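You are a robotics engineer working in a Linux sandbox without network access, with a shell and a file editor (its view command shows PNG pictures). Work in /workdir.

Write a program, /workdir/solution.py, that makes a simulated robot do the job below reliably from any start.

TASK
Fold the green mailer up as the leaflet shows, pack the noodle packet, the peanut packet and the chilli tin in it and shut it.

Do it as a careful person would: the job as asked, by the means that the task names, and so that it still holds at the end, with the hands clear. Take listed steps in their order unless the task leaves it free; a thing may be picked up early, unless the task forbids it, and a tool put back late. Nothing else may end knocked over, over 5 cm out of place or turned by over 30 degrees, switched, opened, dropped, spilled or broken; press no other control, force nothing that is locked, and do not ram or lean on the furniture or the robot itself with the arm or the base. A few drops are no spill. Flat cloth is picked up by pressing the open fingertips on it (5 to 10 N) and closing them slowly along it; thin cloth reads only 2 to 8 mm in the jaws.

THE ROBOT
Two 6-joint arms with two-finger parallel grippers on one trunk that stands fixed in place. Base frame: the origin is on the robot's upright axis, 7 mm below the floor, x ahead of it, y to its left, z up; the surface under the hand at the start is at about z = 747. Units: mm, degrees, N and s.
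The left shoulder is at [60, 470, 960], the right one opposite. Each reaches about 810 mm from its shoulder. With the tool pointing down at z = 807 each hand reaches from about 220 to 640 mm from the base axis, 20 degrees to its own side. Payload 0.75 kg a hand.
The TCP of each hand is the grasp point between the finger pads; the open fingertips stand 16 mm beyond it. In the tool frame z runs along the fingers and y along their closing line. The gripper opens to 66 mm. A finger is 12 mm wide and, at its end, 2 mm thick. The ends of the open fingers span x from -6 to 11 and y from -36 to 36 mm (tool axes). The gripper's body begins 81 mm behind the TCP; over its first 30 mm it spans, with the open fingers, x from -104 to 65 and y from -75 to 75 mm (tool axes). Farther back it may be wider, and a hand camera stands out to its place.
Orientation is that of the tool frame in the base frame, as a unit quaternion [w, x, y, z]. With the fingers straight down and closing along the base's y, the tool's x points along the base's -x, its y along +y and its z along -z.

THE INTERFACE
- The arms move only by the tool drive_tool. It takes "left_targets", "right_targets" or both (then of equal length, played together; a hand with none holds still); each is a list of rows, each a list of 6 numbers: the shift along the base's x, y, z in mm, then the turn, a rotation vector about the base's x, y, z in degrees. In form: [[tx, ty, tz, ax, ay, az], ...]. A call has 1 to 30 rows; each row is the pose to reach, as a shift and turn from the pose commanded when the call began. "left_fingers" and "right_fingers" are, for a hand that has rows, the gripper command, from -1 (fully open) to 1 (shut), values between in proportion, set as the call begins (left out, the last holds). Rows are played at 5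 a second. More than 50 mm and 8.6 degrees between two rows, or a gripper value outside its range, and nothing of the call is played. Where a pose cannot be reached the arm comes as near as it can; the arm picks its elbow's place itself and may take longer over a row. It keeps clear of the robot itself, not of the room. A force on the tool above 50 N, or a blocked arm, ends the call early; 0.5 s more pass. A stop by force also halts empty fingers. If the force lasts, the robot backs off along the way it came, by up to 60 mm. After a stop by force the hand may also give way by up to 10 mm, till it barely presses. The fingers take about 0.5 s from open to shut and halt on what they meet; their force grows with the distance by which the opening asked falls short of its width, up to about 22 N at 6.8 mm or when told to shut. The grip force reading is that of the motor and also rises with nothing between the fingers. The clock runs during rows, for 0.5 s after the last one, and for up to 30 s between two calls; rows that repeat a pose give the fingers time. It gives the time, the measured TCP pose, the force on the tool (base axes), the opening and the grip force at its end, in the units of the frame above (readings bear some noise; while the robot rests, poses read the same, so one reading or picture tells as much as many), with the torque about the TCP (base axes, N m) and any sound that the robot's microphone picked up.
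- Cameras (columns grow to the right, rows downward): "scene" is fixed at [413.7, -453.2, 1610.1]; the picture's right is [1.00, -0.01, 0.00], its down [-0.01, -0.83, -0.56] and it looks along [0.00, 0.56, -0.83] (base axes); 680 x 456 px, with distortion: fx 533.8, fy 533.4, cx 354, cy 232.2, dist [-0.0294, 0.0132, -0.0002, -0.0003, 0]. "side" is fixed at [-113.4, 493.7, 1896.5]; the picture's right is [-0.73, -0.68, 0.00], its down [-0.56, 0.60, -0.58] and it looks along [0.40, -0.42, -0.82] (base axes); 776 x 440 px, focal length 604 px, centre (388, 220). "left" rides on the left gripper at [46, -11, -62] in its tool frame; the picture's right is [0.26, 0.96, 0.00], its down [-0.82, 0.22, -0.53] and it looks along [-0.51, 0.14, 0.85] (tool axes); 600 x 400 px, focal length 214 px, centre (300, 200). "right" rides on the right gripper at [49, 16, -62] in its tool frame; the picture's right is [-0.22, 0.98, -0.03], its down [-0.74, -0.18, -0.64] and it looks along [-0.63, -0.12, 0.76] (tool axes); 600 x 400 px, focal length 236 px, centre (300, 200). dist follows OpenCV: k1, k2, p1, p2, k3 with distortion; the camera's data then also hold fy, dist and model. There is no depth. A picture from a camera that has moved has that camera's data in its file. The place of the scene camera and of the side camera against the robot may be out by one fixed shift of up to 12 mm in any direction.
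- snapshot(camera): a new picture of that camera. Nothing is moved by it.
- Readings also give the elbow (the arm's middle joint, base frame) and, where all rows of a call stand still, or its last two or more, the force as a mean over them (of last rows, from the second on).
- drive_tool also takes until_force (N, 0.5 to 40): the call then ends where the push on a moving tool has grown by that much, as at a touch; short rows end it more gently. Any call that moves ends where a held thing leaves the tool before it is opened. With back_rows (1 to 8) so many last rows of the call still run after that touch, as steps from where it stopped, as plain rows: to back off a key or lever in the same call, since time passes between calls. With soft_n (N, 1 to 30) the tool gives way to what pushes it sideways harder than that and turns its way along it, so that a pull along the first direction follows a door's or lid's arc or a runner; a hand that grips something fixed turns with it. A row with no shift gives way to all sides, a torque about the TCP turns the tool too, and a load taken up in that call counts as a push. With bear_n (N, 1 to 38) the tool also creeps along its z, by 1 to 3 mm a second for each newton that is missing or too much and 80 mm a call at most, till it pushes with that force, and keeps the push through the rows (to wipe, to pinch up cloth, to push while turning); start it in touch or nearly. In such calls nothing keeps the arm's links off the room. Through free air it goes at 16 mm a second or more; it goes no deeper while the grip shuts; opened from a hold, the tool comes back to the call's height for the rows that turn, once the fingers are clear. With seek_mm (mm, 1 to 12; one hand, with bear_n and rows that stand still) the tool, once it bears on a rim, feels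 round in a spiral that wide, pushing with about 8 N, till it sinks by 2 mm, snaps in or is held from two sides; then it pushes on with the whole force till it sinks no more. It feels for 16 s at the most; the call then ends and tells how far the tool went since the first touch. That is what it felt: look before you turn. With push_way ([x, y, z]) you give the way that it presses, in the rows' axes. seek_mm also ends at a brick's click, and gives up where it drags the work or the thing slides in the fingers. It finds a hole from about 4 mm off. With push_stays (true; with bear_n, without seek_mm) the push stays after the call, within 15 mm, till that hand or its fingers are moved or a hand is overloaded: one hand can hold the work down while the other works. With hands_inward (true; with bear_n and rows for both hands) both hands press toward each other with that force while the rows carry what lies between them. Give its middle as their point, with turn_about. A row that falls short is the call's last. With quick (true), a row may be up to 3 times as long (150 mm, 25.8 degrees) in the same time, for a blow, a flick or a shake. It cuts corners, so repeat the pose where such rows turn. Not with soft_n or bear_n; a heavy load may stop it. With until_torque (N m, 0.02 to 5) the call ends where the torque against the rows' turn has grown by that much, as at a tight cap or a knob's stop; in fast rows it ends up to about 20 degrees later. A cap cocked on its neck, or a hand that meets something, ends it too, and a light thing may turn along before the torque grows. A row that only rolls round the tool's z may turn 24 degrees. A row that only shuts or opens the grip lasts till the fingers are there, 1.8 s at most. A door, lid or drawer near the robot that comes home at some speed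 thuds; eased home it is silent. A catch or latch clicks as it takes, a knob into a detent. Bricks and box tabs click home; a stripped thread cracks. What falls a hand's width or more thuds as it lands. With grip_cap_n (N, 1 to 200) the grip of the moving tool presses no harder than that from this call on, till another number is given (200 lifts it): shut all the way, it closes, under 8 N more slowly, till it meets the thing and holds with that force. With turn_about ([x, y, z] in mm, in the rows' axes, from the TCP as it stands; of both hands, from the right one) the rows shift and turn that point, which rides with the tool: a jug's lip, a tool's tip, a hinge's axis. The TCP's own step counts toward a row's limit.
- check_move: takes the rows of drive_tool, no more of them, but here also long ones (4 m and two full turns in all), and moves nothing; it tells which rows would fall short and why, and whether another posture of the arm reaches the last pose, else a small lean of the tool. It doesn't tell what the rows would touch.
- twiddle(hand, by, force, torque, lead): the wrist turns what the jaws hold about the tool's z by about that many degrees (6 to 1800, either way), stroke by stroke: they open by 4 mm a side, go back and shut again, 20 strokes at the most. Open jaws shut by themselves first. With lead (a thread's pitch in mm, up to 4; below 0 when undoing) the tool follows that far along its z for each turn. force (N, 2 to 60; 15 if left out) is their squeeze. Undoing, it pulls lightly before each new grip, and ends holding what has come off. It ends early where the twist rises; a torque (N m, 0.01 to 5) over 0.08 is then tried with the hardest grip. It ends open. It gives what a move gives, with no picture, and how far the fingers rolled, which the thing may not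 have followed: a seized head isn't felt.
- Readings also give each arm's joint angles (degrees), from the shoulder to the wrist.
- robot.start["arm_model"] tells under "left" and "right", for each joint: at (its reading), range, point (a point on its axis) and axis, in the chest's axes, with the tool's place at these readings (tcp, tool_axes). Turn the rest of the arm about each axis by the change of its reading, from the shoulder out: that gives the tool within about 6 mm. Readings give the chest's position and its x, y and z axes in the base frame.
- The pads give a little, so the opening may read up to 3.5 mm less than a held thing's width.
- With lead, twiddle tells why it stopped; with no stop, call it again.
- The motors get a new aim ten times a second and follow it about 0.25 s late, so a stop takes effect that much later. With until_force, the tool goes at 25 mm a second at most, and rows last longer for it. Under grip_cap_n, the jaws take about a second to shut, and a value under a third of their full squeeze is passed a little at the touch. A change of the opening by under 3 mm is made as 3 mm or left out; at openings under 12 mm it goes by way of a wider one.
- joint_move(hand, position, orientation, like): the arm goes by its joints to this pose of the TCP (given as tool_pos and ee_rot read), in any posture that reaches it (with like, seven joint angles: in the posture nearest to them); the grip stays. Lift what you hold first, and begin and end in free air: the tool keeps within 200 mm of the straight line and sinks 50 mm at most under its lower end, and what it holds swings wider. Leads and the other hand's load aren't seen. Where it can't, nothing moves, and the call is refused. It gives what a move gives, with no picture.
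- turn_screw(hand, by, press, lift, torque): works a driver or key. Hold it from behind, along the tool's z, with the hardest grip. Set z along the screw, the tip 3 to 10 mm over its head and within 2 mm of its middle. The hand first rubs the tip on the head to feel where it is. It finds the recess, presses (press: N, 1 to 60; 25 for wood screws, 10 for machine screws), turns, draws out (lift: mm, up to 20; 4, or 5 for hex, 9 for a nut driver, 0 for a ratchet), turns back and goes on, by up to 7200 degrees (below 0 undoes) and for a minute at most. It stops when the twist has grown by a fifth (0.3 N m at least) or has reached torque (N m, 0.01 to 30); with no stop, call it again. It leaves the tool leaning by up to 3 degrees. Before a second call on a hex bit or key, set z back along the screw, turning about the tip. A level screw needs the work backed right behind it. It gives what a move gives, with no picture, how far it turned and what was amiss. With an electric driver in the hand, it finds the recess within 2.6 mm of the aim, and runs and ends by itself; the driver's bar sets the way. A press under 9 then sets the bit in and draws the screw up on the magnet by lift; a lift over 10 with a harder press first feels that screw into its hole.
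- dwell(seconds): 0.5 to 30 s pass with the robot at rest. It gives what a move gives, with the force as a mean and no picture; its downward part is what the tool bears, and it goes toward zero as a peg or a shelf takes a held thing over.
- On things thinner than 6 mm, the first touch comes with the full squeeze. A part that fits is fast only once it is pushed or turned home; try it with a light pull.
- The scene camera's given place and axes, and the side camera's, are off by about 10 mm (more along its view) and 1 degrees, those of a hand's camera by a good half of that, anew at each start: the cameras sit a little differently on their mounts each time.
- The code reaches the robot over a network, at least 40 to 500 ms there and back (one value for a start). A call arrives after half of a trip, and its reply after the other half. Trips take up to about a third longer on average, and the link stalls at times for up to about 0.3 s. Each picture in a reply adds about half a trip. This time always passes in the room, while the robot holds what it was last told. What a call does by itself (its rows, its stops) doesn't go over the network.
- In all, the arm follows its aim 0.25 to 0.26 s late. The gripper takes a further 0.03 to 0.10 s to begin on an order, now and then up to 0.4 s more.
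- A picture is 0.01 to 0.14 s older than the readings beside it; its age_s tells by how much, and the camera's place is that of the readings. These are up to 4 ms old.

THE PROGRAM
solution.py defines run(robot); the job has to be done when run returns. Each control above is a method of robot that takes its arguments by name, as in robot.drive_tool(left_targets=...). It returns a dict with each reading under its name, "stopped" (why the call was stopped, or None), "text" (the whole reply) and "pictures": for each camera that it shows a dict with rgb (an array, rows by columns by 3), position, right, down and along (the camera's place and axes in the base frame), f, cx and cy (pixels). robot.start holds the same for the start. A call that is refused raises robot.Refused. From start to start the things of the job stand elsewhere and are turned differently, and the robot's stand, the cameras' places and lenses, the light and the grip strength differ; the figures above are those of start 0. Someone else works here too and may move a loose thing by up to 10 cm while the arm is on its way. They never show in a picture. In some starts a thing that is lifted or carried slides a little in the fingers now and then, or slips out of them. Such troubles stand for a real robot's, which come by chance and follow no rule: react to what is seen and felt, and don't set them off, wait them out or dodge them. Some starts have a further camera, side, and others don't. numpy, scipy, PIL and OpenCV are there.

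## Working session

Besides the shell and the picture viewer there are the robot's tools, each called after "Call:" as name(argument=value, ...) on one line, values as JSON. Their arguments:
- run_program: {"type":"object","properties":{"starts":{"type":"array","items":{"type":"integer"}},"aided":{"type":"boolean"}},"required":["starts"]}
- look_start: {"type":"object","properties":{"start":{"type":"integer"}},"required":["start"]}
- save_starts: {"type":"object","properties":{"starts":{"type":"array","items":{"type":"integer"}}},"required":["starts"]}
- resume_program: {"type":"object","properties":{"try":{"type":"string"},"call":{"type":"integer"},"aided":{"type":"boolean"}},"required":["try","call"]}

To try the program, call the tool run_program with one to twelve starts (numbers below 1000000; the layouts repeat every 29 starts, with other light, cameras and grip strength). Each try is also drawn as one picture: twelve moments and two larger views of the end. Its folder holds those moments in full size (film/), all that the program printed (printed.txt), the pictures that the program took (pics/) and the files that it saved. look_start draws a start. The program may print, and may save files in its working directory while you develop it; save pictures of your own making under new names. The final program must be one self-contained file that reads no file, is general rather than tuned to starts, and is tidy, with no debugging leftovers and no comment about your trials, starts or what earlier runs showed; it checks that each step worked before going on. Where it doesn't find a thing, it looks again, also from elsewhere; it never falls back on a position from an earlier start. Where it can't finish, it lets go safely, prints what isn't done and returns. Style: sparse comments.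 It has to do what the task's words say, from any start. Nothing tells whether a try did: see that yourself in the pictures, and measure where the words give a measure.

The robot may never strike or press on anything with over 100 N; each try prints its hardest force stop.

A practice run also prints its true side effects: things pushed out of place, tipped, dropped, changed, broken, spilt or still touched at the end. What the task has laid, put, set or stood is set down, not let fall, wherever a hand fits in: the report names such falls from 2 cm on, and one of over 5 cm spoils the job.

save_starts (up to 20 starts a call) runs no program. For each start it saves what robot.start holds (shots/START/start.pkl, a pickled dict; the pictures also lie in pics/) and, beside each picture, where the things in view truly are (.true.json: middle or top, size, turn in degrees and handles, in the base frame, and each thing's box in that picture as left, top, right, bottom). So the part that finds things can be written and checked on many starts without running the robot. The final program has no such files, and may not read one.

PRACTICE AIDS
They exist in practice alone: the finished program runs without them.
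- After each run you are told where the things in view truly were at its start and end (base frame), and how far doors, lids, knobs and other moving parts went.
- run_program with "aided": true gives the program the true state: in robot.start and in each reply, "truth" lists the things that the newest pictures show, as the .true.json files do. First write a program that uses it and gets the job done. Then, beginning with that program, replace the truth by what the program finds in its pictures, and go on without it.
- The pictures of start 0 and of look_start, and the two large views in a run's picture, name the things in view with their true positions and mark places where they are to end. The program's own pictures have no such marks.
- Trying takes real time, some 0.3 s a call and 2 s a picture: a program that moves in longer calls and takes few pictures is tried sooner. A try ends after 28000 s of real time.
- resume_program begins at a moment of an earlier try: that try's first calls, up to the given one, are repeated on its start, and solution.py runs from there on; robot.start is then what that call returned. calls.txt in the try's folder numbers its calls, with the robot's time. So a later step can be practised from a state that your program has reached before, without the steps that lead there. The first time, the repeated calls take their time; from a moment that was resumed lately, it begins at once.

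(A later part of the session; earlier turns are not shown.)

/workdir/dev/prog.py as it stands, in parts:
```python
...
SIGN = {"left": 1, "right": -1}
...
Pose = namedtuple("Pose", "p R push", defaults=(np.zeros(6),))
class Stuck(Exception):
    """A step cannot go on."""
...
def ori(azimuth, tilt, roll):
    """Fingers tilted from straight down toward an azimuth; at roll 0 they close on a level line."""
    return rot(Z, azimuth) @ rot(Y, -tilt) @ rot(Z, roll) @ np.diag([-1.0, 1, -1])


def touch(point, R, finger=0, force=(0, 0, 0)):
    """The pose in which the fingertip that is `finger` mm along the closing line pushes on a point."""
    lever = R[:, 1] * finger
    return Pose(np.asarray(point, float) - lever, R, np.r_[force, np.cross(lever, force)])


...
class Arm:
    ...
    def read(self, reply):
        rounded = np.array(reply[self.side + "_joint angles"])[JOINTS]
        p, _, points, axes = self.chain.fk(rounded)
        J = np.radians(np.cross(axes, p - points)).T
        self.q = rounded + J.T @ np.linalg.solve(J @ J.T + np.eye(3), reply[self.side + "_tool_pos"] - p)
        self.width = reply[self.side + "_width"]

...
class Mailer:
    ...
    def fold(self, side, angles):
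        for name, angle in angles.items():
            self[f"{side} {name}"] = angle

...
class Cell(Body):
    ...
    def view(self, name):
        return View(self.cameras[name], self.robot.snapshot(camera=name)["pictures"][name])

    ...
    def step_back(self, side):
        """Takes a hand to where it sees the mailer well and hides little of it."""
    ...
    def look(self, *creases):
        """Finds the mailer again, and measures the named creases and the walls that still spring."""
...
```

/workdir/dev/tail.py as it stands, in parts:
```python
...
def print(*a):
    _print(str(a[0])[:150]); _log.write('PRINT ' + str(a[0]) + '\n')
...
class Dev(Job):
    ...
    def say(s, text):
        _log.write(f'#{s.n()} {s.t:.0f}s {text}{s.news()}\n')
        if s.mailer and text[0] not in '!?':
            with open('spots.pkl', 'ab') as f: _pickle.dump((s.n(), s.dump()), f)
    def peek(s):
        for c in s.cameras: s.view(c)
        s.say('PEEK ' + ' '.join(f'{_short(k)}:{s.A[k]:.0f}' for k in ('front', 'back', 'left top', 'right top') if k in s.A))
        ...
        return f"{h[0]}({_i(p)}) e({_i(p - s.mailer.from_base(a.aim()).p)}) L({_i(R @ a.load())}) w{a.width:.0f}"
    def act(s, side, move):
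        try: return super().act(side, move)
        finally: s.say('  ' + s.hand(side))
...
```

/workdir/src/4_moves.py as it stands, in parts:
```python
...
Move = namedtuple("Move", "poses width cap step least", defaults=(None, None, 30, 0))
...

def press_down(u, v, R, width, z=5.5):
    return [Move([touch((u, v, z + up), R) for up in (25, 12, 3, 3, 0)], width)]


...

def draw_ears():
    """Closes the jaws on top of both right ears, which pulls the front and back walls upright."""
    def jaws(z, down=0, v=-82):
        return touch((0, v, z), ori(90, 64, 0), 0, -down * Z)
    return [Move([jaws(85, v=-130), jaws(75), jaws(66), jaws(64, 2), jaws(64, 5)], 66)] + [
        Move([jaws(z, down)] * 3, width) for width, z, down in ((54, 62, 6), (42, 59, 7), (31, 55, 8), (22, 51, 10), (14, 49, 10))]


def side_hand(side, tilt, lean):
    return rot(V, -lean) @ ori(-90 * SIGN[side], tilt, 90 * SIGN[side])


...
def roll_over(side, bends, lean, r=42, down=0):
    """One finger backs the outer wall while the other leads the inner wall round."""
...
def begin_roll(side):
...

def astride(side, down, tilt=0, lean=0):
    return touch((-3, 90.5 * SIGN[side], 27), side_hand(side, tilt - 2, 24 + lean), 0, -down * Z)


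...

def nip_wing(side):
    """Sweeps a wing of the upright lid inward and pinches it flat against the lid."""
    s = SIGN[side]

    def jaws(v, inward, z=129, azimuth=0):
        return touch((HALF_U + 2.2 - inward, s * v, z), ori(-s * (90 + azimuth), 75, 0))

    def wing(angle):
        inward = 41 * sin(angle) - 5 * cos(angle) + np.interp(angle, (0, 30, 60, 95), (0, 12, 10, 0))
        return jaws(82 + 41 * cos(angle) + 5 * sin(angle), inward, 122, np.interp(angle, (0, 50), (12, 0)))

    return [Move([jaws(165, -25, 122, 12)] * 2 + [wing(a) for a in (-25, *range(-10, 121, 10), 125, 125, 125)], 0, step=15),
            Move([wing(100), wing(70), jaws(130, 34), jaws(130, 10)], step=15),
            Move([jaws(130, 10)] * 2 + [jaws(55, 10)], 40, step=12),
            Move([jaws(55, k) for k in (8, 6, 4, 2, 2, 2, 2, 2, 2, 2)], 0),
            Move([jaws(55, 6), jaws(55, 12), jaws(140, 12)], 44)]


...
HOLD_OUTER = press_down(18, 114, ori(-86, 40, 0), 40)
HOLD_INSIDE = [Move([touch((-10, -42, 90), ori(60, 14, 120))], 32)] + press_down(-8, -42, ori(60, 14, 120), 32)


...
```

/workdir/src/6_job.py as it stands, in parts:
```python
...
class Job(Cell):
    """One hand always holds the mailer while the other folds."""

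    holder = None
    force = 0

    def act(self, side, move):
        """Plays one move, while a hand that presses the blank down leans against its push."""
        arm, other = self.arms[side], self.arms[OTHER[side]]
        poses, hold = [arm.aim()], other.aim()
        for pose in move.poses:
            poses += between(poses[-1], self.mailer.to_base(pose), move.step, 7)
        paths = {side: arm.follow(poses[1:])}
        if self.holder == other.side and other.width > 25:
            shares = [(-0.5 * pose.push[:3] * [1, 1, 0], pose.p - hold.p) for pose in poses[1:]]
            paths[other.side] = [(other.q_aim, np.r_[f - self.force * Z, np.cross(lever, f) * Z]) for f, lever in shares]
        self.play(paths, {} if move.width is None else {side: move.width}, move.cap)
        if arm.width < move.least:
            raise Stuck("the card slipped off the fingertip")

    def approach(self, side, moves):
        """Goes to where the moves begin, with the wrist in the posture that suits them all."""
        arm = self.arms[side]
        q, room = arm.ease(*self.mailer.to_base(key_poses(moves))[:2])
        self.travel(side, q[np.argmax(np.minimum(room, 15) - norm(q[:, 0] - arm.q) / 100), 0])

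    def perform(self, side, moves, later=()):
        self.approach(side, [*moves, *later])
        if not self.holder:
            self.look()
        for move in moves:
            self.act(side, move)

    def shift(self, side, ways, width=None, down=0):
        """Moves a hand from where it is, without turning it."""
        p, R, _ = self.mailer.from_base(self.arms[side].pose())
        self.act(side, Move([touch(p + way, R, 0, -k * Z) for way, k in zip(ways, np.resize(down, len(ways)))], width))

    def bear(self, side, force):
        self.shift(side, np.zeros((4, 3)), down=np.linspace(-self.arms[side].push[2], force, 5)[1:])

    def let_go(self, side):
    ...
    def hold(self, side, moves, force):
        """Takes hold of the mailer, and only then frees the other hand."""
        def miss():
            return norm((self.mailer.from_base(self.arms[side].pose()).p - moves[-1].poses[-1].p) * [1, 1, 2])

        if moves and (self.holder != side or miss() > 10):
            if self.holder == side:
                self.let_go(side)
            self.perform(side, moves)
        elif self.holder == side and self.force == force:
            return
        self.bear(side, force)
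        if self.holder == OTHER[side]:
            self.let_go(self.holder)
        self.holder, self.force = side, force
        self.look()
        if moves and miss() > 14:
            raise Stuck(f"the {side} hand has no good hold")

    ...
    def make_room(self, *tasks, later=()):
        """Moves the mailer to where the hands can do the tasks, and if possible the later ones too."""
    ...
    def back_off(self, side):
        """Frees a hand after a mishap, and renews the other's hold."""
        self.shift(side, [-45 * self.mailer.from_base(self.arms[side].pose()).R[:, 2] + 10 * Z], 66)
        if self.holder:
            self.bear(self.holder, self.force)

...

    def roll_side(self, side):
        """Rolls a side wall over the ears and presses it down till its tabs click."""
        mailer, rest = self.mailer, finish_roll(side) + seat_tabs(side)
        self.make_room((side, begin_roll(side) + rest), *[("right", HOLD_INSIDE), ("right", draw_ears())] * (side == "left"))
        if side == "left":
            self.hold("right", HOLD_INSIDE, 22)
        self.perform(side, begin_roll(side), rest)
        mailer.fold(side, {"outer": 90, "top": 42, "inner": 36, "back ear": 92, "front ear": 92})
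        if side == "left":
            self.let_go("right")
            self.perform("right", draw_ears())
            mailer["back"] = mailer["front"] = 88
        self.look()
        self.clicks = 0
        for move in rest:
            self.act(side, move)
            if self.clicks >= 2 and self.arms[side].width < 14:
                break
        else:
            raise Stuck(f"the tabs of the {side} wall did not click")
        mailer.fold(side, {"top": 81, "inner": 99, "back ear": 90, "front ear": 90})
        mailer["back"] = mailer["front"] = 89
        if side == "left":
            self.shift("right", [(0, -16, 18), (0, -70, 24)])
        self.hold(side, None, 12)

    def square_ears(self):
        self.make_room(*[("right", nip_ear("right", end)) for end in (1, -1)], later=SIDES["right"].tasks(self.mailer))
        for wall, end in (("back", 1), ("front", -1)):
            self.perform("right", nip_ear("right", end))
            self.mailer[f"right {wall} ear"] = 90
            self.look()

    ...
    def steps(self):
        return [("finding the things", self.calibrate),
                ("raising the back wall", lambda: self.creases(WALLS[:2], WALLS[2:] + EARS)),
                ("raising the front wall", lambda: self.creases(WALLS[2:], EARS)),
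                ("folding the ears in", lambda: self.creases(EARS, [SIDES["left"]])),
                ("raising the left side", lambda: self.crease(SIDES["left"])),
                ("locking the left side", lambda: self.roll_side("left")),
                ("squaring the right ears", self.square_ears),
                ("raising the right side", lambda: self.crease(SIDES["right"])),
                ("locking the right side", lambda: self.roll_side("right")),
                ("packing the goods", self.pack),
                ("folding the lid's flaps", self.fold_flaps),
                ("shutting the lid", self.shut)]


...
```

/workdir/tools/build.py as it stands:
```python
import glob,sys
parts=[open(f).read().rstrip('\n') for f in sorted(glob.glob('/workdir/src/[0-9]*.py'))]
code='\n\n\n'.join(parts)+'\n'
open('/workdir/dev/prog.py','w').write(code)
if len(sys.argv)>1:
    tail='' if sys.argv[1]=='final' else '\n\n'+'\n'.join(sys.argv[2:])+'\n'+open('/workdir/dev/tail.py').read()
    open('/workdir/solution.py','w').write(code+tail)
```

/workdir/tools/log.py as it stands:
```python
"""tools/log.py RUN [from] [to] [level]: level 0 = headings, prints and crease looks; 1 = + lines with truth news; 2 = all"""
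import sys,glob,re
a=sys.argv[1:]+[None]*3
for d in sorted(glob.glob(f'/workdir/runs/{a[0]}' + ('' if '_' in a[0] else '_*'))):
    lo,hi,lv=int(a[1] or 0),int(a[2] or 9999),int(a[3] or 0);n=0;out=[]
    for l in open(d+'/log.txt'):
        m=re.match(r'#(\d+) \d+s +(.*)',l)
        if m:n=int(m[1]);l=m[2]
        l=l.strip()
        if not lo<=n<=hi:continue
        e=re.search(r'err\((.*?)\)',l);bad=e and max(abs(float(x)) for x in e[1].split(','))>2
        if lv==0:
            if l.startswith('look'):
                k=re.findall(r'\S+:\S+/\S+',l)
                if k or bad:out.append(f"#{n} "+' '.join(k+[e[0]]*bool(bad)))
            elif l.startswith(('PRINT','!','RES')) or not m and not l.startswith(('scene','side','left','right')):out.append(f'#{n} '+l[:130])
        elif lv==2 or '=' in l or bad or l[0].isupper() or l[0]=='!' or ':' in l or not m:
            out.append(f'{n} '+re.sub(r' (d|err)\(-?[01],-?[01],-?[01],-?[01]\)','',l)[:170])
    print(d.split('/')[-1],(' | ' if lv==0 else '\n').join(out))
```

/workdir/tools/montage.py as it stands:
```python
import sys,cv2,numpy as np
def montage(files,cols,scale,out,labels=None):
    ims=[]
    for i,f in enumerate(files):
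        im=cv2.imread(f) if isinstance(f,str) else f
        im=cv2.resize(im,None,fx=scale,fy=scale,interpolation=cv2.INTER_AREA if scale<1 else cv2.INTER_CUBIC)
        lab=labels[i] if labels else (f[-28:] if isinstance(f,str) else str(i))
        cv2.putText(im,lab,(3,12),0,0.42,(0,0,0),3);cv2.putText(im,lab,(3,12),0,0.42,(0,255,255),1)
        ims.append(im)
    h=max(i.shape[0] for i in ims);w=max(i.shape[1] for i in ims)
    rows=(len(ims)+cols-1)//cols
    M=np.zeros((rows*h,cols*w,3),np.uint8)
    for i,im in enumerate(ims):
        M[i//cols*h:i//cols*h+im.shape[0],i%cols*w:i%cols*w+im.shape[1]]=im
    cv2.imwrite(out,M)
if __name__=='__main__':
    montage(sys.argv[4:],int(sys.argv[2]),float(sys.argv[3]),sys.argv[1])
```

```bash
cd /workdir && python3 - <<'E'
import re
p='src/4_moves.py';s=open(p).read()
a=s.index('def draw_ears');b=s.index('def side_hand')
s=s[:a]+'''def draw_ears(u=0):
    """Closes the jaws on top of both right ears, which pulls the front and back walls upright; lastly lets go."""
    R = ori(81, 68, 0)

    def jaws(z, down=0, v=-58):
        return Pose(np.array([u + 4, v, z]), R, down * np.r_[-Z, np.cross(40 * R[:, 2], Z)])
    return [Move([jaws(88, v=-110), jaws(84), jaws(74), jaws(68), jaws(65, 3), jaws(64, 8), jaws(63, 16)]
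                 + [jaws(62, 24)] * 2, 66),
            *[Move([jaws(z, 24)] * 3, width) for width, z in ((54, 60), (42, 58), (34, 58))],
            Move([jaws(58, 16), jaws(58, 8), jaws(60), jaws(74), jaws(88), jaws(92, v=-130)])]


'''+s[b:]
a=s.index('def astride');b=s.index('def nip_wing')
s=s[:a]+'''def astride(side, down=0, tilt=-2, z=27):
    return touch((-3, 90.5 * SIGN[side], z), side_hand(side, tilt, 24), 0, -down * Z)


def finish_roll(side):
    return [roll_over(side, [100], 20), roll_over(side, [115], 26),
            *[roll_over(side, [bend], 27, 41, 2) for bend in (135, 150, 163)], Move([astride(side, 2)] * 5, 0)]


def seat_tabs(side):
    """Presses the pinched wall down, tilted so that the inner fingertip bears."""
    return [Move([astride(side, down, -7) for down in downs])
            for downs in (np.repeat((4, 8, 12, 16), 3), [20] * 6, [25] * 6, [30] * 6)]


def press_top(side):
    over = astride(side, z=86)
    return [Move([astride(side)] * 3 + [over], 26), Move([over] * 3, 0),
            Move([astride(side, z=70)] + [astride(side, down, z=66) for down in (0, 4, 8, 12, 16, 16, 16, 8, 0)] + [over], step=8),
            Move([over] * 3, 26)]


def regrip(side):
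    return [Move([astride(side)] * 3, 26, step=15), Move([astride(side)] * 4, 0)]


'''+s[b:]
open(p,'w').write(s)
p='src/6_job.py';s=open(p).read()
a=s.index('    def roll_side');b=s.index('    def square_ears')
s=s[:a]+'''    def play_all(self, side, moves):
        for move in moves:
            self.act(side, move)

    def roll_side(self, side, offset):
        """Rolls a side wall over the ears; at the first one the other hand keeps front and back upright."""
        mailer, rest, draw = self.mailer, finish_roll(side), draw_ears(offset) * (side == "left")
        self.make_room((side, begin_roll(side) + rest + seat_tabs(side)), *[("right", HOLD_INSIDE), ("right", draw)] * bool(draw))
        if draw:
            self.hold("right", HOLD_INSIDE, 22)
        self.perform(side, begin_roll(side), rest + seat_tabs(side))
        mailer.fold(side, {"outer": 90, "top": 50, "inner": 20, "back ear": 92, "front ear": 92})
        if draw:
            self.let_go("right")
            self.perform("right", draw[:-1])
            mailer["back"] = mailer["front"] = 90
        self.look()
        self.play_all(side, rest[:-1])
        self.play_all("right", draw[-1:])
        self.act(side, rest[-1])
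        if self.arms[side].width > 14:
            raise Stuck("the wall does not close")
        mailer.fold(side, {"top": 81, "inner": 99, "back ear": 90, "front ear": 90})
        mailer["back"] = mailer["front"] = 86

    def seat(self, side):
        for move in seat_tabs(side):
            if self.clicks < 2:
                self.act(side, move)
        self.bear(side, 0)
        self.shift(side, [0 * Z] * 2, 26)
        self.look()
        if self.clicks < 2:
            self.play_all(side, press_top(side))
        if self.clicks < 2:
            raise Stuck("the tabs did not click")
        self.play_all(side, regrip(side))

    def lock(self, side):
        self.clicks = 0
        for offset in (0, -5, 5):
            try:
                self.roll_side(side, offset)
                self.seat(side)
                return self.hold(side, None, 12)
            except Stuck as mishap:
                print(f"locking the {side} side: {mishap}")
                self.back_off(side)
                self.mailer.fold(side, {"outer": 55, "top": 50, "inner": 40})
                self.step_back(side)
                self.look(side + " outer", side + " inner")
        raise Stuck(f"the {side} side does not lock")

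'''+s[b:]
s=s.replace('self.roll_side("left"))','self.lock("left"))').replace('self.roll_side("right"))','self.lock("right"))')
s=s.replace('''            self.look()
        for move in moves:
            self.act(side, move)
''','''            self.look()
        self.play_all(side, moves)
''')
open(p,'w').write(s)
E
python3 tools/build.py dev "RESUME=('106',5)" "LAST=8"
```

```text
(no output)
```

Call:
resume_program(try="106_start12", call=222, aided=true)

```text
start 12: the program ran to its end; ended at 631 s after 197 calls; force stops 0; side effects: none; picture: runs/117_start12/film.png
truly, at the start (base frame, mm): green mailer middle [331.0, -129.0, 747.0], turned -90.0 degrees; noodle packet middle [297.0, 224.0, 764.0], turned 72.0 degrees; green mailer inside top [335.0, -129.0, 749.0], turned -90.0 degrees; peanut packet middle [385.0, 182.0, 763.0], turned -5.0 degrees; chilli tin middle [452.0, 210.0, 763.0], turned -78.0 degrees; green mailer front wall middle [243.0, -129.0, 747.0], turned to 0.0 degrees (shut 90.0, open 0.0); green mailer back wall middle [419.0, -128.0, 747.0], turned to -0.0 degrees (shut 90.0, open 0.0); small goods board middle [379.0, 206.0, 750.0], turned -99.0 degrees; green mailer left outer wall middle [330.0, -4.0, 747.0], turned to -0.0 degrees (shut 90.0, open 0.0); green mailer left front ear middle [244.0, -14.0, 747.0], turned to -0.0 degrees (shut 90.0, open 0.0); green mailer left back ear middle [417.0, -13.0, 747.0], turned to 0.0 degrees (shut 90.0, open 0.0); green mailer left wall top middle [330.0, 31.0, 747.0], turned to 0.0 degrees (shut 90.0, open 0.0); green mailer right outer wall middle [331.0, -254.0, 747.0], turned to -0.0 degrees (shut 90.0, open 0.0); green mailer right front ear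 middle [245.0, -244.0, 747.0], turned to -0.0 degrees (shut 90.0, open 0.0); green mailer right back ear middle [418.0, -243.0, 747.0], turned to 0.0 degrees (shut 90.0, open 0.0); green mailer left inner wall middle [330.0, 66.0, 747.0], turned to 0.0 degrees (shut 90.0, open 0.0)
truly, at the end (base frame, mm): green mailer middle [385.0, -122.0, 747.0], turned -84.0 degrees; noodle packet middle [297.0, 224.0, 764.0], turned 72.0 degrees; green mailer inside top [389.0, -121.0, 749.0], turned -84.0 degrees; peanut packet middle [385.0, 182.0, 763.0], turned -5.0 degrees; chilli tin middle [452.0, 210.0, 763.0], turned -78.0 degrees; green mailer right front ear middle [354.0, -225.0, 782.0], turned to 66.3 degrees (shut 90.0, open 0.0); green mailer front wall middle [322.0, -128.0, 778.0], turned to 75.9 degrees (shut 90.0, open 0.0); green mailer right back ear middle [434.0, -214.0, 782.0], turned to 74.7 degrees (shut 90.0, open 0.0); green mailer lid middle [466.0, -113.0, 863.0], turned to -0.2 degrees (shut 90.0, open 0.0); green mailer right lid wing middle [475.0, -218.0, 864.0], turned to 3.9 degrees (shut 90.0, open 0.0); green mailer back wall middle [448.0, -115.0, 779.0], turned to 78.2 degrees (shut 90.0, open 0.0); green mailer right outer wall middle [398.0, -246.0, 748.0], turned to 0.0 degrees (shut 90.0, open 0.0); green mailer right wall top middle [402.0, -281.0, 748.0], turned to 0.3 degrees (shut 90.0, open 0.0); green mailer left inner wall middle [375.0, -21.0, 818.0], turned to 66.1 degrees (shut 90.0, open 0.0); green mailer tuck flap middle [483.0, -111.0, 944.0], turned to 0.1 degrees (shut 90.0, open 0.0); green mailer left front ear middle [336.0, -31.0, 783.0], turned to 77.5 degrees (shut 90.0, open 0.0)
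truly, parts that move: green mailer front wall turns from 90 (shut) to 0 (open) degrees: 0 at the start, 0 to 92.5 on the way, 75.9 at the end; green mailer back wall turns from 90 (shut) to 0 (open) degrees: -0 at the start, -0 to 91.2 on the way, 78.2 at the end; green mailer left outer wall turns from 90 (shut) to 0 (open) degrees: -0 at the start, -0 to 96.7 on the way, 55 at the end; green mailer left front ear turns from 90 (shut) to 0 (open) degrees: -0 at the start, -0 to 109.6 on the way, 77.5 at the end; green mailer left back ear turns from 90 (shut) to 0 (open) degrees: 0 at the start, 0 to 142.4 on the way, 80.5 at the end; green mailer left wall top turns from 90 (shut) to 0 (open) degrees: 0 at the start, 0 to 74.3 on the way, 36.2 at the end; green mailer right outer wall turns from 90 (shut) to 0 (open) degrees: -0 at the start, -0.9 to 3.1 on the way, 0 at the end; green mailer right front ear turns from 90 (shut) to 0 (open) degrees: -0 at the start, -0 to 66.3 on the way, 66.3 at the end
locking the left side: the tabs did not click
locking the left side: the tabs did not click
locking the left side: the tabs did not click
STUCK step 5: the left side does not lock
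marks 0:0 1:48 2:97 3:150 4:209 5:222 sim 631 real 410
```

```bash
cd /workdir && python3 tools/log.py 117 0 9999 1 | cut -c1-130| tail -70
```

```text
275 l(11,72,45) e(5,0,8) L(1,-1,-2) w54 Ltop=71 Linner=35
276 l(3,76,29) e(-1,1,-1) L(2,-2,-3) w40 front=81 Louter=88 Lfe=89 Lbe=89 Ltop=74 Linner=65
277 l(2,81,27) e(0,1,0) L(0,0,-1) w30 Rbe=82 Linner=79
278 l(0,84,23) e(-1,0,-1) L(-3,2,-0) w22 Ltop=69 Linner=95
279 r(4,-129,94) e(0,1,2) L(1,0,-2) w34 Rbe=75
280 l(-5,89,26) e(-2,-1,-1) L(-1,1,0) w8 M=414,-63,750,-12,1 Linner=111
281 l(-7,90,22) e(-4,-1,-5) L(-1,2,-13) w9 M=413,-64,747,-11,0 Louter=90
284 l(-10,90,6) e(-7,-1,-21) L(-10,9,-13) w9 Ltop=72 Linner=109
285 l(-9,88,7) e(2,-2,2) L(-4,4,3) w9 M=414,-66,749,-11,1
286 l(-7,87,9) e(1,-1,2) L(-1,1,-2) w26 M=416,-60,748,-12,0 Ltop=63 Linner=102
289 l(-4,90,83) e(-1,-1,-3) L(-2,2,4) w26 M=404,-45,800,-19,20
290 l(-3,92,85) e(0,1,-1) L(5,-4,-3) w8 M=414,-57,813,-11,15 Ltop=66 Linner=114
291 l(-4,91,82) e(-1,1,-4) L(0,0,2) w8 M=412,-58,811,-11,14
292 l(-4,91,84) e(-1,1,-2) L(0,0,1) w26 M=403,-44,787,-12,26 Louter=88 Ltop=55 Router=3 Linner=98
292 PRINT locking the left side: the tabs did not click
293 l(-21,90,135) e(1,0,-0) L(-1,1,-1) w66 M=392,-46,747,-10,0 Lbe=76 Ltop=40 Router=0 Linner=68
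294 go1 l(-256,2,302) e(-1,0,0) L(1,-1,-0) w66 front=78 back=74
297 look (397,-45,748,-10) d(-24,14,0,2) Louter:54/88 Linner:42/68
297 PLACE (452,-60,748,-22)
300 go3 r(-11,-42,90) e(-1,0,0) L(-3,-6,4) w34 Lfe=79
311 go2 l(2,242,69) e(1,0,0) L(3,-2,-3) w66 Louter=54
313 l(9,99,85) e(2,2,1) L(0,-1,-2) w66 back=72 Louter=67 Lfe=82 Lbe=80
314 l(12,75,52) e(5,6,-1) L(1,-3,2) w66 front=75 Louter=87 Lfe=89 Lbe=88
315 r(-6,-41,8) e(1,0,1) L(-1,-1,-0) w31 M=389,-61,748,-9,0 Louter=67 Lfe=82 Lbe=80
316 r(-8,-42,33) e(-1,-1,-0) L(1,1,0) w31 M=388,-65,748,-9,0 Louter=62 Lbe=78
324 r(-14,-56,59) e(-13,2,-3) L(6,5,-26) w65 back=80 Lfe=80 Lbe=82 Rbe=83
325 r(-13,-56,57) e(-12,2,-3) L(6,5,-32) w53 front=80 back=83 Lfe=82
326 r(-7,-56,58) e(-6,2,-0) L(2,2,-31) w41 front=90 Lfe=88 Rfe=58 Rbe=77
327 r(-8,-55,58) e(-7,3,-0) L(3,1,-30) w34 front=92
332 !  stopped in row 4 (left hand): the held thing left the tool; the commanded pose is now the measured one M=390,-67,748,-11,0 
333 l(15,77,47) e(8,7,4) L(1,-3,2) w63 front=85 Ltop=39
334 l(12,72,44) e(6,1,7) L(-2,1,-1) w55 M=390,-69,747,-11,0 Louter=81 Ltop=37 Linner=79
335 !  stopped in row 4 (left hand): the held thing left the tool; the commanded pose is now the measured one Louter=90 Lfe=90 Lto
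336 l(12,71,44) e(9,-5,14) L(-7,6,-3) w42 Ltop=23 Linner=98
337 !  stopped in row 3 (left hand): the held thing left the tool; the commanded pose is now the measured one M=388,-65,748,-11,0 
338 l(0,81,22) e(-2,1,-5) L(-5,4,1) w30 M=390,-64,747,-12,0
339 l(-1,85,19) e(-2,1,-5) L(-4,4,0) w23 Ltop=54 Linner=111
340 r(5,-113,130) e(6,17,38) L(2,-3,-29) w34 M=391,-63,747,-10,0
341 l(-5,93,22) e(-2,2,-5) L(-1,1,4) w8 M=390,-61,751,-9,3 Louter=90 Ltop=60 Linner=120
342 l(-7,93,18) e(-4,2,-9) L(-3,3,-9) w9 M=389,-62,747,-8,0
345 l(-8,93,9) e(-5,2,-18) L(-10,9,-15) w9 Ltop=63 Linner=117
347 l(-7,91,9) e(0,-1,0) L(-2,2,2) w26 M=391,-57,748,-8,0 Ltop=55 Linner=110
350 l(-4,93,82) e(-1,3,-4) L(-2,1,3) w26 M=387,-40,790,-10,17 Ltop=52 Linner=107
351 l(-3,92,84) e(0,1,-2) L(-2,2,3) w8 M=390,-53,795,-6,16 front=83 Ltop=60 Rbe=75 Linner=120
352 l(-6,91,80) e(-3,0,-6) L(-2,2,4) w8 M=393,-55,794,-8,3
353 l(-3,92,84) e(0,2,-2) L(-2,2,1) w26 M=387,-61,747,-5,0 front=78 back=76 Louter=55 Lfe=79 Ltop=33 Linner=71
353 PRINT locking the left side: the tabs did not click
358 look (391,-60,748,-5) d(-5,-4,0,3) Louter:54/55 Linner:52/71
358 PLACE (449,-48,748,-23)
361 go3 r(-33,-240,70) e(0,0,0) L(-2,-1,1) w34 Lbe=77
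362 r(-59,-199,69) e(0,-1,-1) L(-2,-1,3) w0 M=395,-29,748,-12,0
380 l(14,103,90) e(7,6,6) L(-1,-2,-0) w66 back=74 Louter=60 Ltop=39
381 l(27,66,93) e(20,-3,40) L(-1,-2,-21) w64 front=76 back=79 Louter=91 Lfe=101 Lbe=132 Ltop=65 Linner=34
387 go4 r(8,-110,88) e(-1,0,0) L(1,1,4) w32 Lfe=105
390 r(6,-59,62) e(-3,-1,0) L(5,10,-29) w66 Lbe=107
391 r(8,-58,61) e(-1,0,1) L(3,6,-27) w53 back=85 Lbe=124 Rfe=66 Rbe=80
392 r(13,-57,62) e(4,1,4) L(3,7,-29) w42 Lbe=122
393 r(17,-58,62) e(8,0,4) L(-1,1,-27) w34 Lbe=119 Ltop=67
396 l(27,63,90) e(20,-7,47) L(4,-4,-21) w64 back=91 Lfe=99 Lbe=90 Rbe=88
401 r(9,-129,92) e(0,1,0) L(-1,-1,-3) w34 Rbe=75 Linner=46
402 l(28,95,65) e(31,4,38) L(-7,-1,-17) w0 M=394,-36,748,-11,0 Louter=85 Lfe=88 Ltop=41 Linner=52
403 l(10,115,23) e(13,25,-4) L(-1,-7,-13) w0 Louter=94 Lfe=108 Lbe=142 Ltop=36
404 l(-4,117,1) e(-1,26,-26) L(1,-6,-9) w0 M=388,-57,747,-6,0 Louter=77 Lfe=86 Lbe=87 Ltop=39 Linner=66
408 l(0,120,4) e(3,3,3) L(1,-2,-4) w26 M=389,-67,747,-5,0 Ltop=36
411 l(-3,92,85) e(0,2,-1) L(-3,3,2) w26 M=385,-122,747,6,0 Louter=55 Lfe=78 Lbe=80
414 PRINT locking the left side: the tabs did not click
415 l(-23,89,136) e(-1,0,-2) L(1,-1,-1) w66 back=78
419 look (390,-121,748,6) d(-3,-55,0,11) Louter:55/55 Linner:47/66
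419 PRINT STUCK step 5: the left side does not lock
419 PRINT marks 0:0 1:48 2:97 3:150 4:209 5:222 sim 631 real 410
```

```bash
cd /workdir && python3 tools/log.py 117 255 290 2 | cut -c1-130; python3 tools/views.py 117 288 289
```

```text
117_start12 256 look (420,-62,748,-12) Louter=39
257 go1 l(0,242,69) e(-1,0,-0) L(3,-1,3) w46
258 l(3,163,82) e(-1,1,-1) L(-3,1,1) w30 Louter=58 Lfe=74
259 l(10,101,85) e(3,4,1) L(1,-2,-1) w66 front=67 Louter=92 Lfe=94 Lbe=94 Ltop=8 Linner=7
260 l(12,71,59) e(5,2,7) L(1,-2,-2) w66 Louter=97 Lfe=109 Lbe=110 Ltop=40 Linner=19
261 r(-7,-41,8) e(0,1,1) L(1,1,-2) w32
262 r(-7,-42,31) e(0,-1,-1) L(-1,-2,2) w32
265 go3 r(3,-109,89) e(-1,1,1) L(1,1,-0) w32 Ltop=42
267 look (421,-63,748,-12)
268 r(1,-59,62) e(-3,-1,0) L(6,11,-27) w66
269 r(1,-57,62) e(-3,1,2) L(8,13,-33) w53 front=71 Louter=94 Lfe=106 Ltop=46 Rbe=80
270 r(1,-57,60) e(-3,1,2) L(7,12,-31) w41 back=80 Lfe=101 Lbe=105 Ltop=49
271 r(2,-57,59) e(-2,1,1) L(5,8,-32) w33 back=82 Louter=92 Lbe=101
273 look (421,-62,748,-12)
274 l(13,71,50) e(6,0,7) L(-3,2,-2) w63 Lfe=93 Lbe=92 Ltop=65 Linner=24
275 l(11,72,45) e(5,0,8) L(1,-1,-2) w54 Ltop=71 Linner=35
276 l(3,76,29) e(-1,1,-1) L(2,-2,-3) w40 front=81 Louter=88 Lfe=89 Lbe=89 Ltop=74 Linner=65
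277 l(2,81,27) e(0,1,0) L(0,0,-1) w30 Rbe=82 Linner=79
278 l(0,84,23) e(-1,0,-1) L(-3,2,-0) w22 Ltop=69 Linner=95
279 r(4,-129,94) e(0,1,2) L(1,0,-2) w34 Rbe=75
280 l(-5,89,26) e(-2,-1,-1) L(-1,1,0) w8 M=414,-63,750,-12,1 Linner=111
281 l(-7,90,22) e(-4,-1,-5) L(-1,2,-13) w9 M=413,-64,747,-11,0 Louter=90
282 l(-7,89,21) e(-4,-1,-6) L(-2,2,-17) w9
283 l(-8,90,13) e(-5,-1,-14) L(-7,6,-16) w9
284 l(-10,90,6) e(-7,-1,-21) L(-10,9,-13) w9 Ltop=72 Linner=109
285 l(-9,88,7) e(2,-2,2) L(-4,4,3) w9 M=414,-66,749,-11,1
286 l(-7,87,9) e(1,-1,2) L(-1,1,-2) w26 M=416,-60,748,-12,0 Ltop=63 Linner=102
288 look (421,-59,748,-12) d(-1,3,0,0)
289 l(-4,90,83) e(-1,-1,-3) L(-2,2,4) w26 M=404,-45,800,-19,20
290 l(-3,92,85) e(0,1,-1) L(5,-4,-3) w8 M=414,-57,813,-11,15 Ltop=66 Linner=114
```

View /workdir/view/a.png

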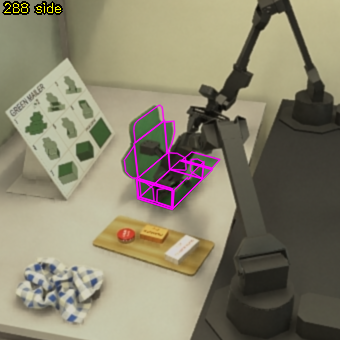

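```bash
cd /workdir && cat > dev/t.py <<'E'
def res(j,k):
    j.view('scene');j.say(f"RES {k} "+' '.join('%.1f'%j.A[n] for n in ('front','back','left outer','left top','left inner')))
def deep(z,down=0,u=41,lean=42):
    return touch((u, 90.5, z), side_hand('left', 0, lean), 0, -down * Z)
def TRY(j):
    side='left';j.clicks=0
    j.act(side, Move([astride(side)]*3+[deep(45)], 14, step=10)); res(j,'slid')
    j.act(side, Move([deep(45)]*6, 0, 6)); res(j,'pinch')
    for z in (35,28,22,16,10):
        j.act(side, Move([deep(z,4)]*3)); res(j,z)
        if j.clicks>1: break
    j.peek()
    for F in (10,16,22):
        if j.clicks>1: break
        j.bear(side,F); res(j,F)
E
python3 tools/build.py dev "RESUME=('117',5,278)" "$(cat dev/t.py)"
```

```text
(no output)
```

Call:
resume_program(try="117_start12", call=278, aided=true)

```text
start 12: the program ran to its end; ended at 436 s after 24 calls; force stops 0; side effects: kit box front is still touched; kit box left side is still touched; kit box left inner is still touched; kit box right front ear is still touched; kit box right back ear is still touched; picture: runs/118_start12/film.png
truly, at the start (base frame, mm): green mailer middle [331.0, -129.0, 747.0], turned -90.0 degrees; noodle packet middle [297.0, 224.0, 764.0], turned 72.0 degrees; green mailer inside top [335.0, -129.0, 749.0], turned -90.0 degrees; peanut packet middle [385.0, 182.0, 763.0], turned -5.0 degrees; chilli tin middle [452.0, 210.0, 763.0], turned -78.0 degrees; green mailer front wall middle [243.0, -129.0, 747.0], turned to 0.0 degrees (shut 90.0, open 0.0); green mailer back wall middle [419.0, -128.0, 747.0], turned to -0.0 degrees (shut 90.0, open 0.0); small goods board middle [379.0, 206.0, 750.0], turned -99.0 degrees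; green mailer left outer wall middle [330.0, -4.0, 747.0], turned to -0.0 degrees (shut 90.0, open 0.0); green mailer left front ear middle [244.0, -14.0, 747.0], turned to -0.0 degrees (shut 90.0, open 0.0); green mailer left back ear middle [417.0, -13.0, 747.0], turned to 0.0 degrees (shut 90.0, open 0.0); green mailer left wall top middle [330.0, 31.0, 747.0], turned to 0.0 degrees (shut 90.0, open 0.0); green mailer right outer wall middle [331.0, -254.0, 747.0], turned to -0.0 degrees (shut 90.0, open 0.0); green mailer right front ear middle [245.0, -244.0, 747.0], turned to -0.0 degrees (shut 90.0, open 0.0); green mailer right back ear middle [418.0, -243.0, 747.0], turned to 0.0 degrees (shut 90.0, open 0.0); green mailer left inner wall middle [330.0, 66.0, 747.0], turned to 0.0 degrees (shut 90.0, open 0.0)
truly, at the end (base frame, mm): green mailer middle [420.0, -64.0, 747.0], turned -104.0 degrees; noodle packet middle [297.0, 224.0, 764.0], turned 72.0 degrees; green mailer inside top [424.0, -65.0, 749.0], turned -104.0 degrees; peanut packet middle [385.0, 182.0, 763.0], turned -5.0 degrees; chilli tin middle [452.0, 210.0, 763.0], turned -78.0 degrees; green mailer left back ear middle [476.0, 15.0, 780.0], turned to 89.7 degrees (shut 90.0, open 0.0); green mailer left inner wall middle [441.0, 20.0, 782.0], turned to 114.9 degrees (shut 90.0, open 0.0); green mailer left outer wall middle [443.0, 26.0, 779.0], turned to 90.1 degrees (shut 90.0, open 0.0); green mailer left wall top middle [442.0, 23.0, 812.0], turned to 65.0 degrees (shut 90.0, open 0.0); green mailer right back ear middle [432.0, -163.0, 780.0], turned to 83.3 degrees (shut 90.0, open 0.0); green mailer right front ear middle [356.0, -155.0, 780.0], turned to 56.8 degrees (shut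 90.0, open 0.0); green mailer left front ear middle [407.0, 32.0, 781.0], turned to 89.7 degrees (shut 90.0, open 0.0); green mailer right outer wall middle [390.0, -185.0, 748.0], turned to 0.7 degrees (shut 90.0, open 0.0); green mailer left lid wing middle [515.0, 21.0, 865.0], turned to 0.0 degrees (shut 90.0, open 0.0); green mailer right lid wing middle [463.0, -183.0, 865.0], turned to 3.8 degrees (shut 90.0, open 0.0); green mailer back wall middle [479.0, -79.0, 779.0], turned to 83.1 degrees (shut 90.0, open 0.0)
truly, parts that move: green mailer front wall turns from 90 (shut) to 0 (open) degrees: 0 at the start, 0 to 81.7 on the way, 81.7 at the end; green mailer back wall turns from 90 (shut) to 0 (open) degrees: -0 at the start, -0 to 83.1 on the way, 83.1 at the end; green mailer left outer wall turns from 90 (shut) to 0 (open) degrees: -0 at the start, -0 to 96.7 on the way, 90.1 at the end; green mailer left front ear turns from 90 (shut) to 0 (open) degrees: -0 at the start, -0 to 109.6 on the way, 89.7 at the end; green mailer left back ear turns from 90 (shut) to 0 (open) degrees: 0 at the start, 0 to 110.7 on the way, 89.7 at the end; green mailer left wall top turns from 90 (shut) to 0 (open) degrees: 0 at the start, 0 to 74.3 on the way, 65 at the end; green mailer right outer wall turns from 90 (shut) to 0 (open) degrees: -0 at the start, -0 to 0.7 on the way, 0.7 at the end; green mailer right front ear turns from 90 (shut) to 0 (open) degrees: -0 at the start, -0 to 63.2 on the way, 56.8 at the end
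marks 0:0 1:48 2:97 3:150 4:209 5:278 6:302 sim 436 real 42
```

```bash
cd /workdir && python3 tools/log.py 118 0 9999 2 | cut -c1-130| tail -40
```

```text
118_start12 278 STEP 5 locking the left side
279 l(36,88,41) e(-6,-3,-4) L(2,0,1) w13 M=419,-64,748,-13,0 Ltop=64 Rfe=59 Linner=109
280 RES slid 81.4 82.1 89.6 64.4 108.6
281 l(37,89,42) e(-4,-1,-3) L(2,0,-3) w8 Louter=90 Linner=114
282 RES pinch 81.6 82.1 90.1 65.3 114.5
283 l(40,89,37) e(-1,-1,2) L(1,0,-8) w9
284 RES 35 81.7 82.1 90.2 65.0 114.8
285 l(42,89,33) e(1,-1,5) L(2,-1,-10) w9
286 RES 28 81.7 82.9 90.2 65.0 114.8
287 l(42,89,32) e(1,-2,10) L(7,-4,-12) w9 Rfe=57
288 RES 22 81.7 82.9 90.2 65.0 114.8
289 l(44,89,31) e(3,-2,15) L(12,-8,-16) w9
290 RES 16 81.7 83.0 90.3 65.0 114.8
291 l(45,89,30) e(4,-2,20) L(16,-11,-19) w9
292 RES 10 81.7 83.0 90.4 65.0 114.8
296 PEEK front:82 back:83 Ltop:65 Rtop:0
297 l(45,89,30) e(0,0,0) L(1,0,-9) w9
298 RES 10 81.7 83.1 90.2 65.0 114.9
299 l(45,89,30) e(0,0,-0) L(0,0,-14) w9
300 RES 16 81.7 83.1 90.2 64.9 114.9
301 l(44,89,29) e(0,0,-1) L(-2,1,-17) w9
302 RES 22 81.7 83.1 90.1 65.0 114.9
302 PRINT marks 0:0 1:48 2:97 3:150 4:209 5:278 6:302 sim 436 real 42
```

```bash
cd /workdir && python3 - <<'E'
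import re
p='src/4_moves.py';s=open(p).read()
a=s.index('def draw_ears');b=s.index('def side_hand')
s=s[:a]+'''def draw_ears(u=0):
    """Closes the jaws on top of both right ears, which pulls the front and back walls upright."""
    R = ori(81, 68, 0)

    def jaws(z, down=0, v=-58, back=0):
        return Pose(np.array([u + 4 + back, v, z]), R, down * np.r_[-Z, np.cross(40 * R[:, 2], Z)])
    return [Move([jaws(88, v=-110), jaws(84), jaws(74), jaws(68), jaws(65, 3), jaws(64, 8), jaws(63, 16)]
                 + [jaws(62, 24)] * 2, 66),
            *[Move([jaws(z, 24)] * 3, width) for width, z in ((54, 60), (42, 58), (34, 58))],
            Move([jaws(58, 17), jaws(58, 11)]),
            Move([jaws(58, down, back=-3) for down in (11, 11, 11, 11, 16, 22)], 40)]


'''+s[b:]
s=s.replace('''HOLD_INSIDE = [Move([touch((-10, -42, 90), ori(60, 14, 120))], 32)] + press_down(-8, -42, ori(60, 14, 120), 32)
''','''HOLD_INSIDE = press_down(-8, -42, ori(60, 14, 120), 32, 85)
HOLD_INSIDE_LEFT = press_down(-8, 50, ori(-60, 14, -120), 32, 85)
''')
s=s.replace('''def press_down(u, v, R, width, z=5.5):
    return [Move([touch((u, v, z + up), R) for up in (25, 12, 3, 3, 0)], width)]''','''def press_down(u, v, R, width, height=25):
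    return [Move([touch((u, v, 5.5 + up), R) for up in (height, 12, 3, 3, 0)], width)]''')
open(p,'w').write(s)
p='src/6_job.py';s=open(p).read()
a=s.index('    def roll_side');b=s.index('    def seat')
s=s[:a]+'''    def roll_side(self, side, offset):
        """Rolls a side wall over the ears; at the first one the other hand keeps front and back upright."""
        mailer, roll = self.mailer, begin_roll(side) + finish_roll(side)
        helping = [("left", HOLD_INSIDE_LEFT), ("right", draw_ears(offset))] * (side == "left")
        self.make_room((side, roll + seat_tabs(side)), *helping)
        if helping:
            if self.holder:
                self.let_go(self.holder)
            self.approach(*helping[1])
            self.hold(*helping[0], 15)
            self.play_all(*helping[1])
            self.let_go("left")
            self.holder, self.push = "right", self.arms["right"].push
            mailer["back"] = mailer["front"] = 89
            self.look()
        self.perform(side, roll, seat_tabs(side))
        if self.arms[side].width > 14:
            raise Stuck("the wall does not close")
        mailer.fold(side, {"outer": 90, "top": 81, "inner": 99, "back ear": 90, "front ear": 90})
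        mailer["back"] = mailer["front"] = 86

'''+s[b:]
s=s.replace('''np.r_[f - self.force * Z, np.cross(lever, f) * Z])''','''self.push + np.r_[f, np.cross(lever, f) * Z])''')
s=s.replace('''        self.holder, self.force = side, force
''','''        self.holder, self.force, self.push = side, force, self.arms[side].push
''')
s=s.replace('''    force = 0

''','''    force = 0
    push = np.zeros(6)

''')
open(p,'w').write(s)
E
sed -i 's/^    def act(s, side, move):/    def res(s, k=""):\n        s.view("scene"); s.say(f"RES {k} " + " ".join("%.1f" % s.A.get(n, 0) for n in ("front", "back", "left outer", "left top", "left inner")))\n&/' dev/tail.py
python3 tools/build.py dev "RESUME=('106',5)" "LAST=5"; sed -i 's/for offset in (0, -5, 5)/for offset in (0,)/' solution.py
```

```text
(no output)
```

Call:
resume_program(try="106_start12", call=222, aided=true)

```text
start 12: the program ran to its end; ended at 451 s after 75 calls; force stops 0; side effects: kit box right front ear is still touched; kit box right back ear is still touched; picture: runs/119_start12/film.png
truly, at the start (base frame, mm): green mailer middle [331.0, -129.0, 747.0], turned -90.0 degrees; noodle packet middle [297.0, 224.0, 764.0], turned 72.0 degrees; green mailer inside top [335.0, -129.0, 749.0], turned -90.0 degrees; peanut packet middle [385.0, 182.0, 763.0], turned -5.0 degrees; chilli tin middle [452.0, 210.0, 763.0], turned -78.0 degrees; green mailer front wall middle [243.0, -129.0, 747.0], turned to 0.0 degrees (shut 90.0, open 0.0); green mailer back wall middle [419.0, -128.0, 747.0], turned to -0.0 degrees (shut 90.0, open 0.0); small goods board middle [379.0, 206.0, 750.0], turned -99.0 degrees; green mailer left outer wall middle [330.0, -4.0, 747.0], turned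 to -0.0 degrees (shut 90.0, open 0.0); green mailer left front ear middle [244.0, -14.0, 747.0], turned to -0.0 degrees (shut 90.0, open 0.0); green mailer left back ear middle [417.0, -13.0, 747.0], turned to 0.0 degrees (shut 90.0, open 0.0); green mailer left wall top middle [330.0, 31.0, 747.0], turned to 0.0 degrees (shut 90.0, open 0.0); green mailer right outer wall middle [331.0, -254.0, 747.0], turned to -0.0 degrees (shut 90.0, open 0.0); green mailer right front ear middle [245.0, -244.0, 747.0], turned to -0.0 degrees (shut 90.0, open 0.0); green mailer right back ear middle [418.0, -243.0, 747.0], turned to 0.0 degrees (shut 90.0, open 0.0); green mailer left inner wall middle [330.0, 66.0, 747.0], turned to 0.0 degrees (shut 90.0, open 0.0)
truly, at the end (base frame, mm): green mailer middle [431.0, -10.0, 749.0], turned -99.0 degrees; noodle packet middle [297.0, 224.0, 764.0], turned 72.0 degrees; green mailer inside top [435.0, -10.0, 750.0], turned -99.0 degrees; peanut packet middle [375.0, 185.0, 763.0], turned -12.0 degrees; chilli tin middle [452.0, 211.0, 763.0], turned -78.0 degrees; green mailer right front ear middle [375.0, -107.0, 780.0], turned to 55.3 degrees (shut 90.0, open 0.0); green mailer right back ear middle [450.0, -117.0, 778.0], turned to 59.6 degrees (shut 90.0, open 0.0); green mailer right outer wall middle [412.0, -133.0, 748.0], turned to 0.8 degrees (shut 90.0, open 0.0); green mailer right lid wing middle [471.0, -124.0, 866.0], turned to 3.8 degrees (shut 90.0, open 0.0); green mailer front wall middle [371.0, -1.0, 780.0], turned to 81.9 degrees (shut 90.0, open 0.0); green mailer back wall middle [487.0, -19.0, 780.0], turned to 89.3 degrees (shut 90.0, open 0.0); green mailer right wall top middle [407.0, -168.0, 748.0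], turned to -0.0 degrees (shut 90.0, open 0.0); green mailer lid middle [489.0, -20.0, 867.0], turned to -0.7 degrees (shut 90.0, open 0.0); green mailer right inner wall middle [401.0, -202.0, 748.0], turned to -0.0 degrees (shut 90.0, open 0.0); green mailer tuck flap middle [490.0, -22.0, 949.0], turned to 0.1 degrees (shut 90.0, open 0.0); green mailer left back ear middle [478.0, 80.0, 780.0], turned to 75.2 degrees (shut 90.0, open 0.0)
truly, parts that move: green mailer front wall turns from 90 (shut) to 0 (open) degrees: 0 at the start, 0 to 83.3 on the way, 81.9 at the end; green mailer back wall turns from 90 (shut) to 0 (open) degrees: -0 at the start, -0 to 89.3 on the way, 89.3 at the end; green mailer left outer wall turns from 90 (shut) to 0 (open) degrees: -0 at the start, -0 to 45.4 on the way, 10.7 at the end; green mailer left front ear turns from 90 (shut) to 0 (open) degrees: -0 at the start, -0 to 71.8 on the way, 56.7 at the end; green mailer left back ear turns from 90 (shut) to 0 (open) degrees: 0 at the start, 0 to 90.8 on the way, 75.2 at the end; green mailer left wall top turns from 90 (shut) to 0 (open) degrees: 0 at the start, 0 to 3 on the way, 2.5 at the end; green mailer right outer wall turns from 90 (shut) to 0 (open) degrees: -0 at the start, -0 to 1.5 on the way, 0.8 at the end; green mailer right front ear turns from 90 (shut) to 0 (open) degrees: -0 at the start, -0 to 64.6 on the way, 55.3 at the end
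locking the left side: the tabs did not click
STUCK step 5: the left side does not lock
marks 0:0 1:48 2:97 3:150 4:209 5:222 sim 451 real 144
```

```bash
cd /workdir && python3 tools/log.py 119 0 9999 1 | cut -c1-130| tail -48
```

```text
119_start12 222 STEP 5 locking the left side
222 PLACE (469,-23,748,-19)
227 r(-52,-127,70) e(0,0,-0) L(0,0,-0) w0 M=385,-72,747,-10,0
232 r(-78,-164,69) e(2,-2,-1) L(-1,1,-0) w0 M=411,-15,747,-22,0
239 r(-18,-133,69) e(0,0,-1) L(-2,-7,4) w0 M=430,-25,747,-10,0
245 r(-45,-224,70) e(0,-1,0) L(1,2,-3) w0 M=435,-14,747,-12,0
252 go1 l(-8,49,92) e(0,-1,1) L(-1,1,0) w46 Louter=38
255 l(-8,49,8) e(0,-1,2) L(-1,1,1) w32 Lfe=62
259 r(-3,-57,62) e(-7,1,-0) L(4,6,-27) w65 back=72 Rbe=78
260 r(-4,-56,60) e(-8,2,0) L(6,8,-30) w53 front=73 back=78 Louter=30 Lfe=58 Rfe=64 Rbe=81
261 r(-2,-54,60) e(-6,4,2) L(5,6,-33) w41 front=80 Louter=16 Lfe=50
262 r(-2,-55,59) e(-6,3,1) L(4,5,-33) w34 front=83 back=81 Louter=11 Lfe=45 Rbe=75
264 r(-1,-57,58) e(-2,1,0) L(1,1,-23) w40 Louter=14 Rfe=60 Rbe=72
271 l(2,161,83) e(-1,-1,0) L(1,0,-2) w29 Lfe=48
273 l(7,70,53) e(1,1,1) L(0,0,1) w66 Lbe=91
274 l(7,72,41) e(0,1,-1) L(2,-2,-1) w63 Lbe=85
276 l(4,82,24) e(1,6,-6) L(-2,0,1) w41 Lfe=46 Lbe=81
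277 l(3,85,23) e(1,5,-4) L(0,-1,-1) w31 M=434,-12,748,-11,0 Rfe=58 Rbe=69 peanut packet=383,183,763,-7,0
278 l(1,90,20) e(0,6,-4) L(-3,1,0) w22 M=432,-11,748,-10,0 Rbe=66 peanut packet=380,184,763,-9,0
279 l(-1,94,24) e(2,4,-3) L(-5,2,2) w2 M=432,-11,750,-9,1 Louter=10 Lbe=87 peanut packet=378,184,763,-10,0
280 l(-8,96,12) e(-5,5,-15) L(-1,0,-8) w2 M=430,-10,747,-9,0 back=88 Rfe=55 Rbe=59 peanut packet=375,185,763,-12,0
285 l(-7,95,14) e(1,0,1) L(-1,1,-1) w26 Lbe=76
291 PRINT locking the left side: the tabs did not click
293 r(0,-60,57) e(-1,0,-0) L(4,7,-20) w40 M=431,-10,749,-9,1 Lfe=57
297 look (436,-11,748,-9) err(0,-3,-2,-0) Louter:11/11 Linner:-44/2
297 PRINT STUCK step 5: the left side does not lock
297 PRINT marks 0:0 1:48 2:97 3:150 4:209 5:222 sim 451 real 144
```

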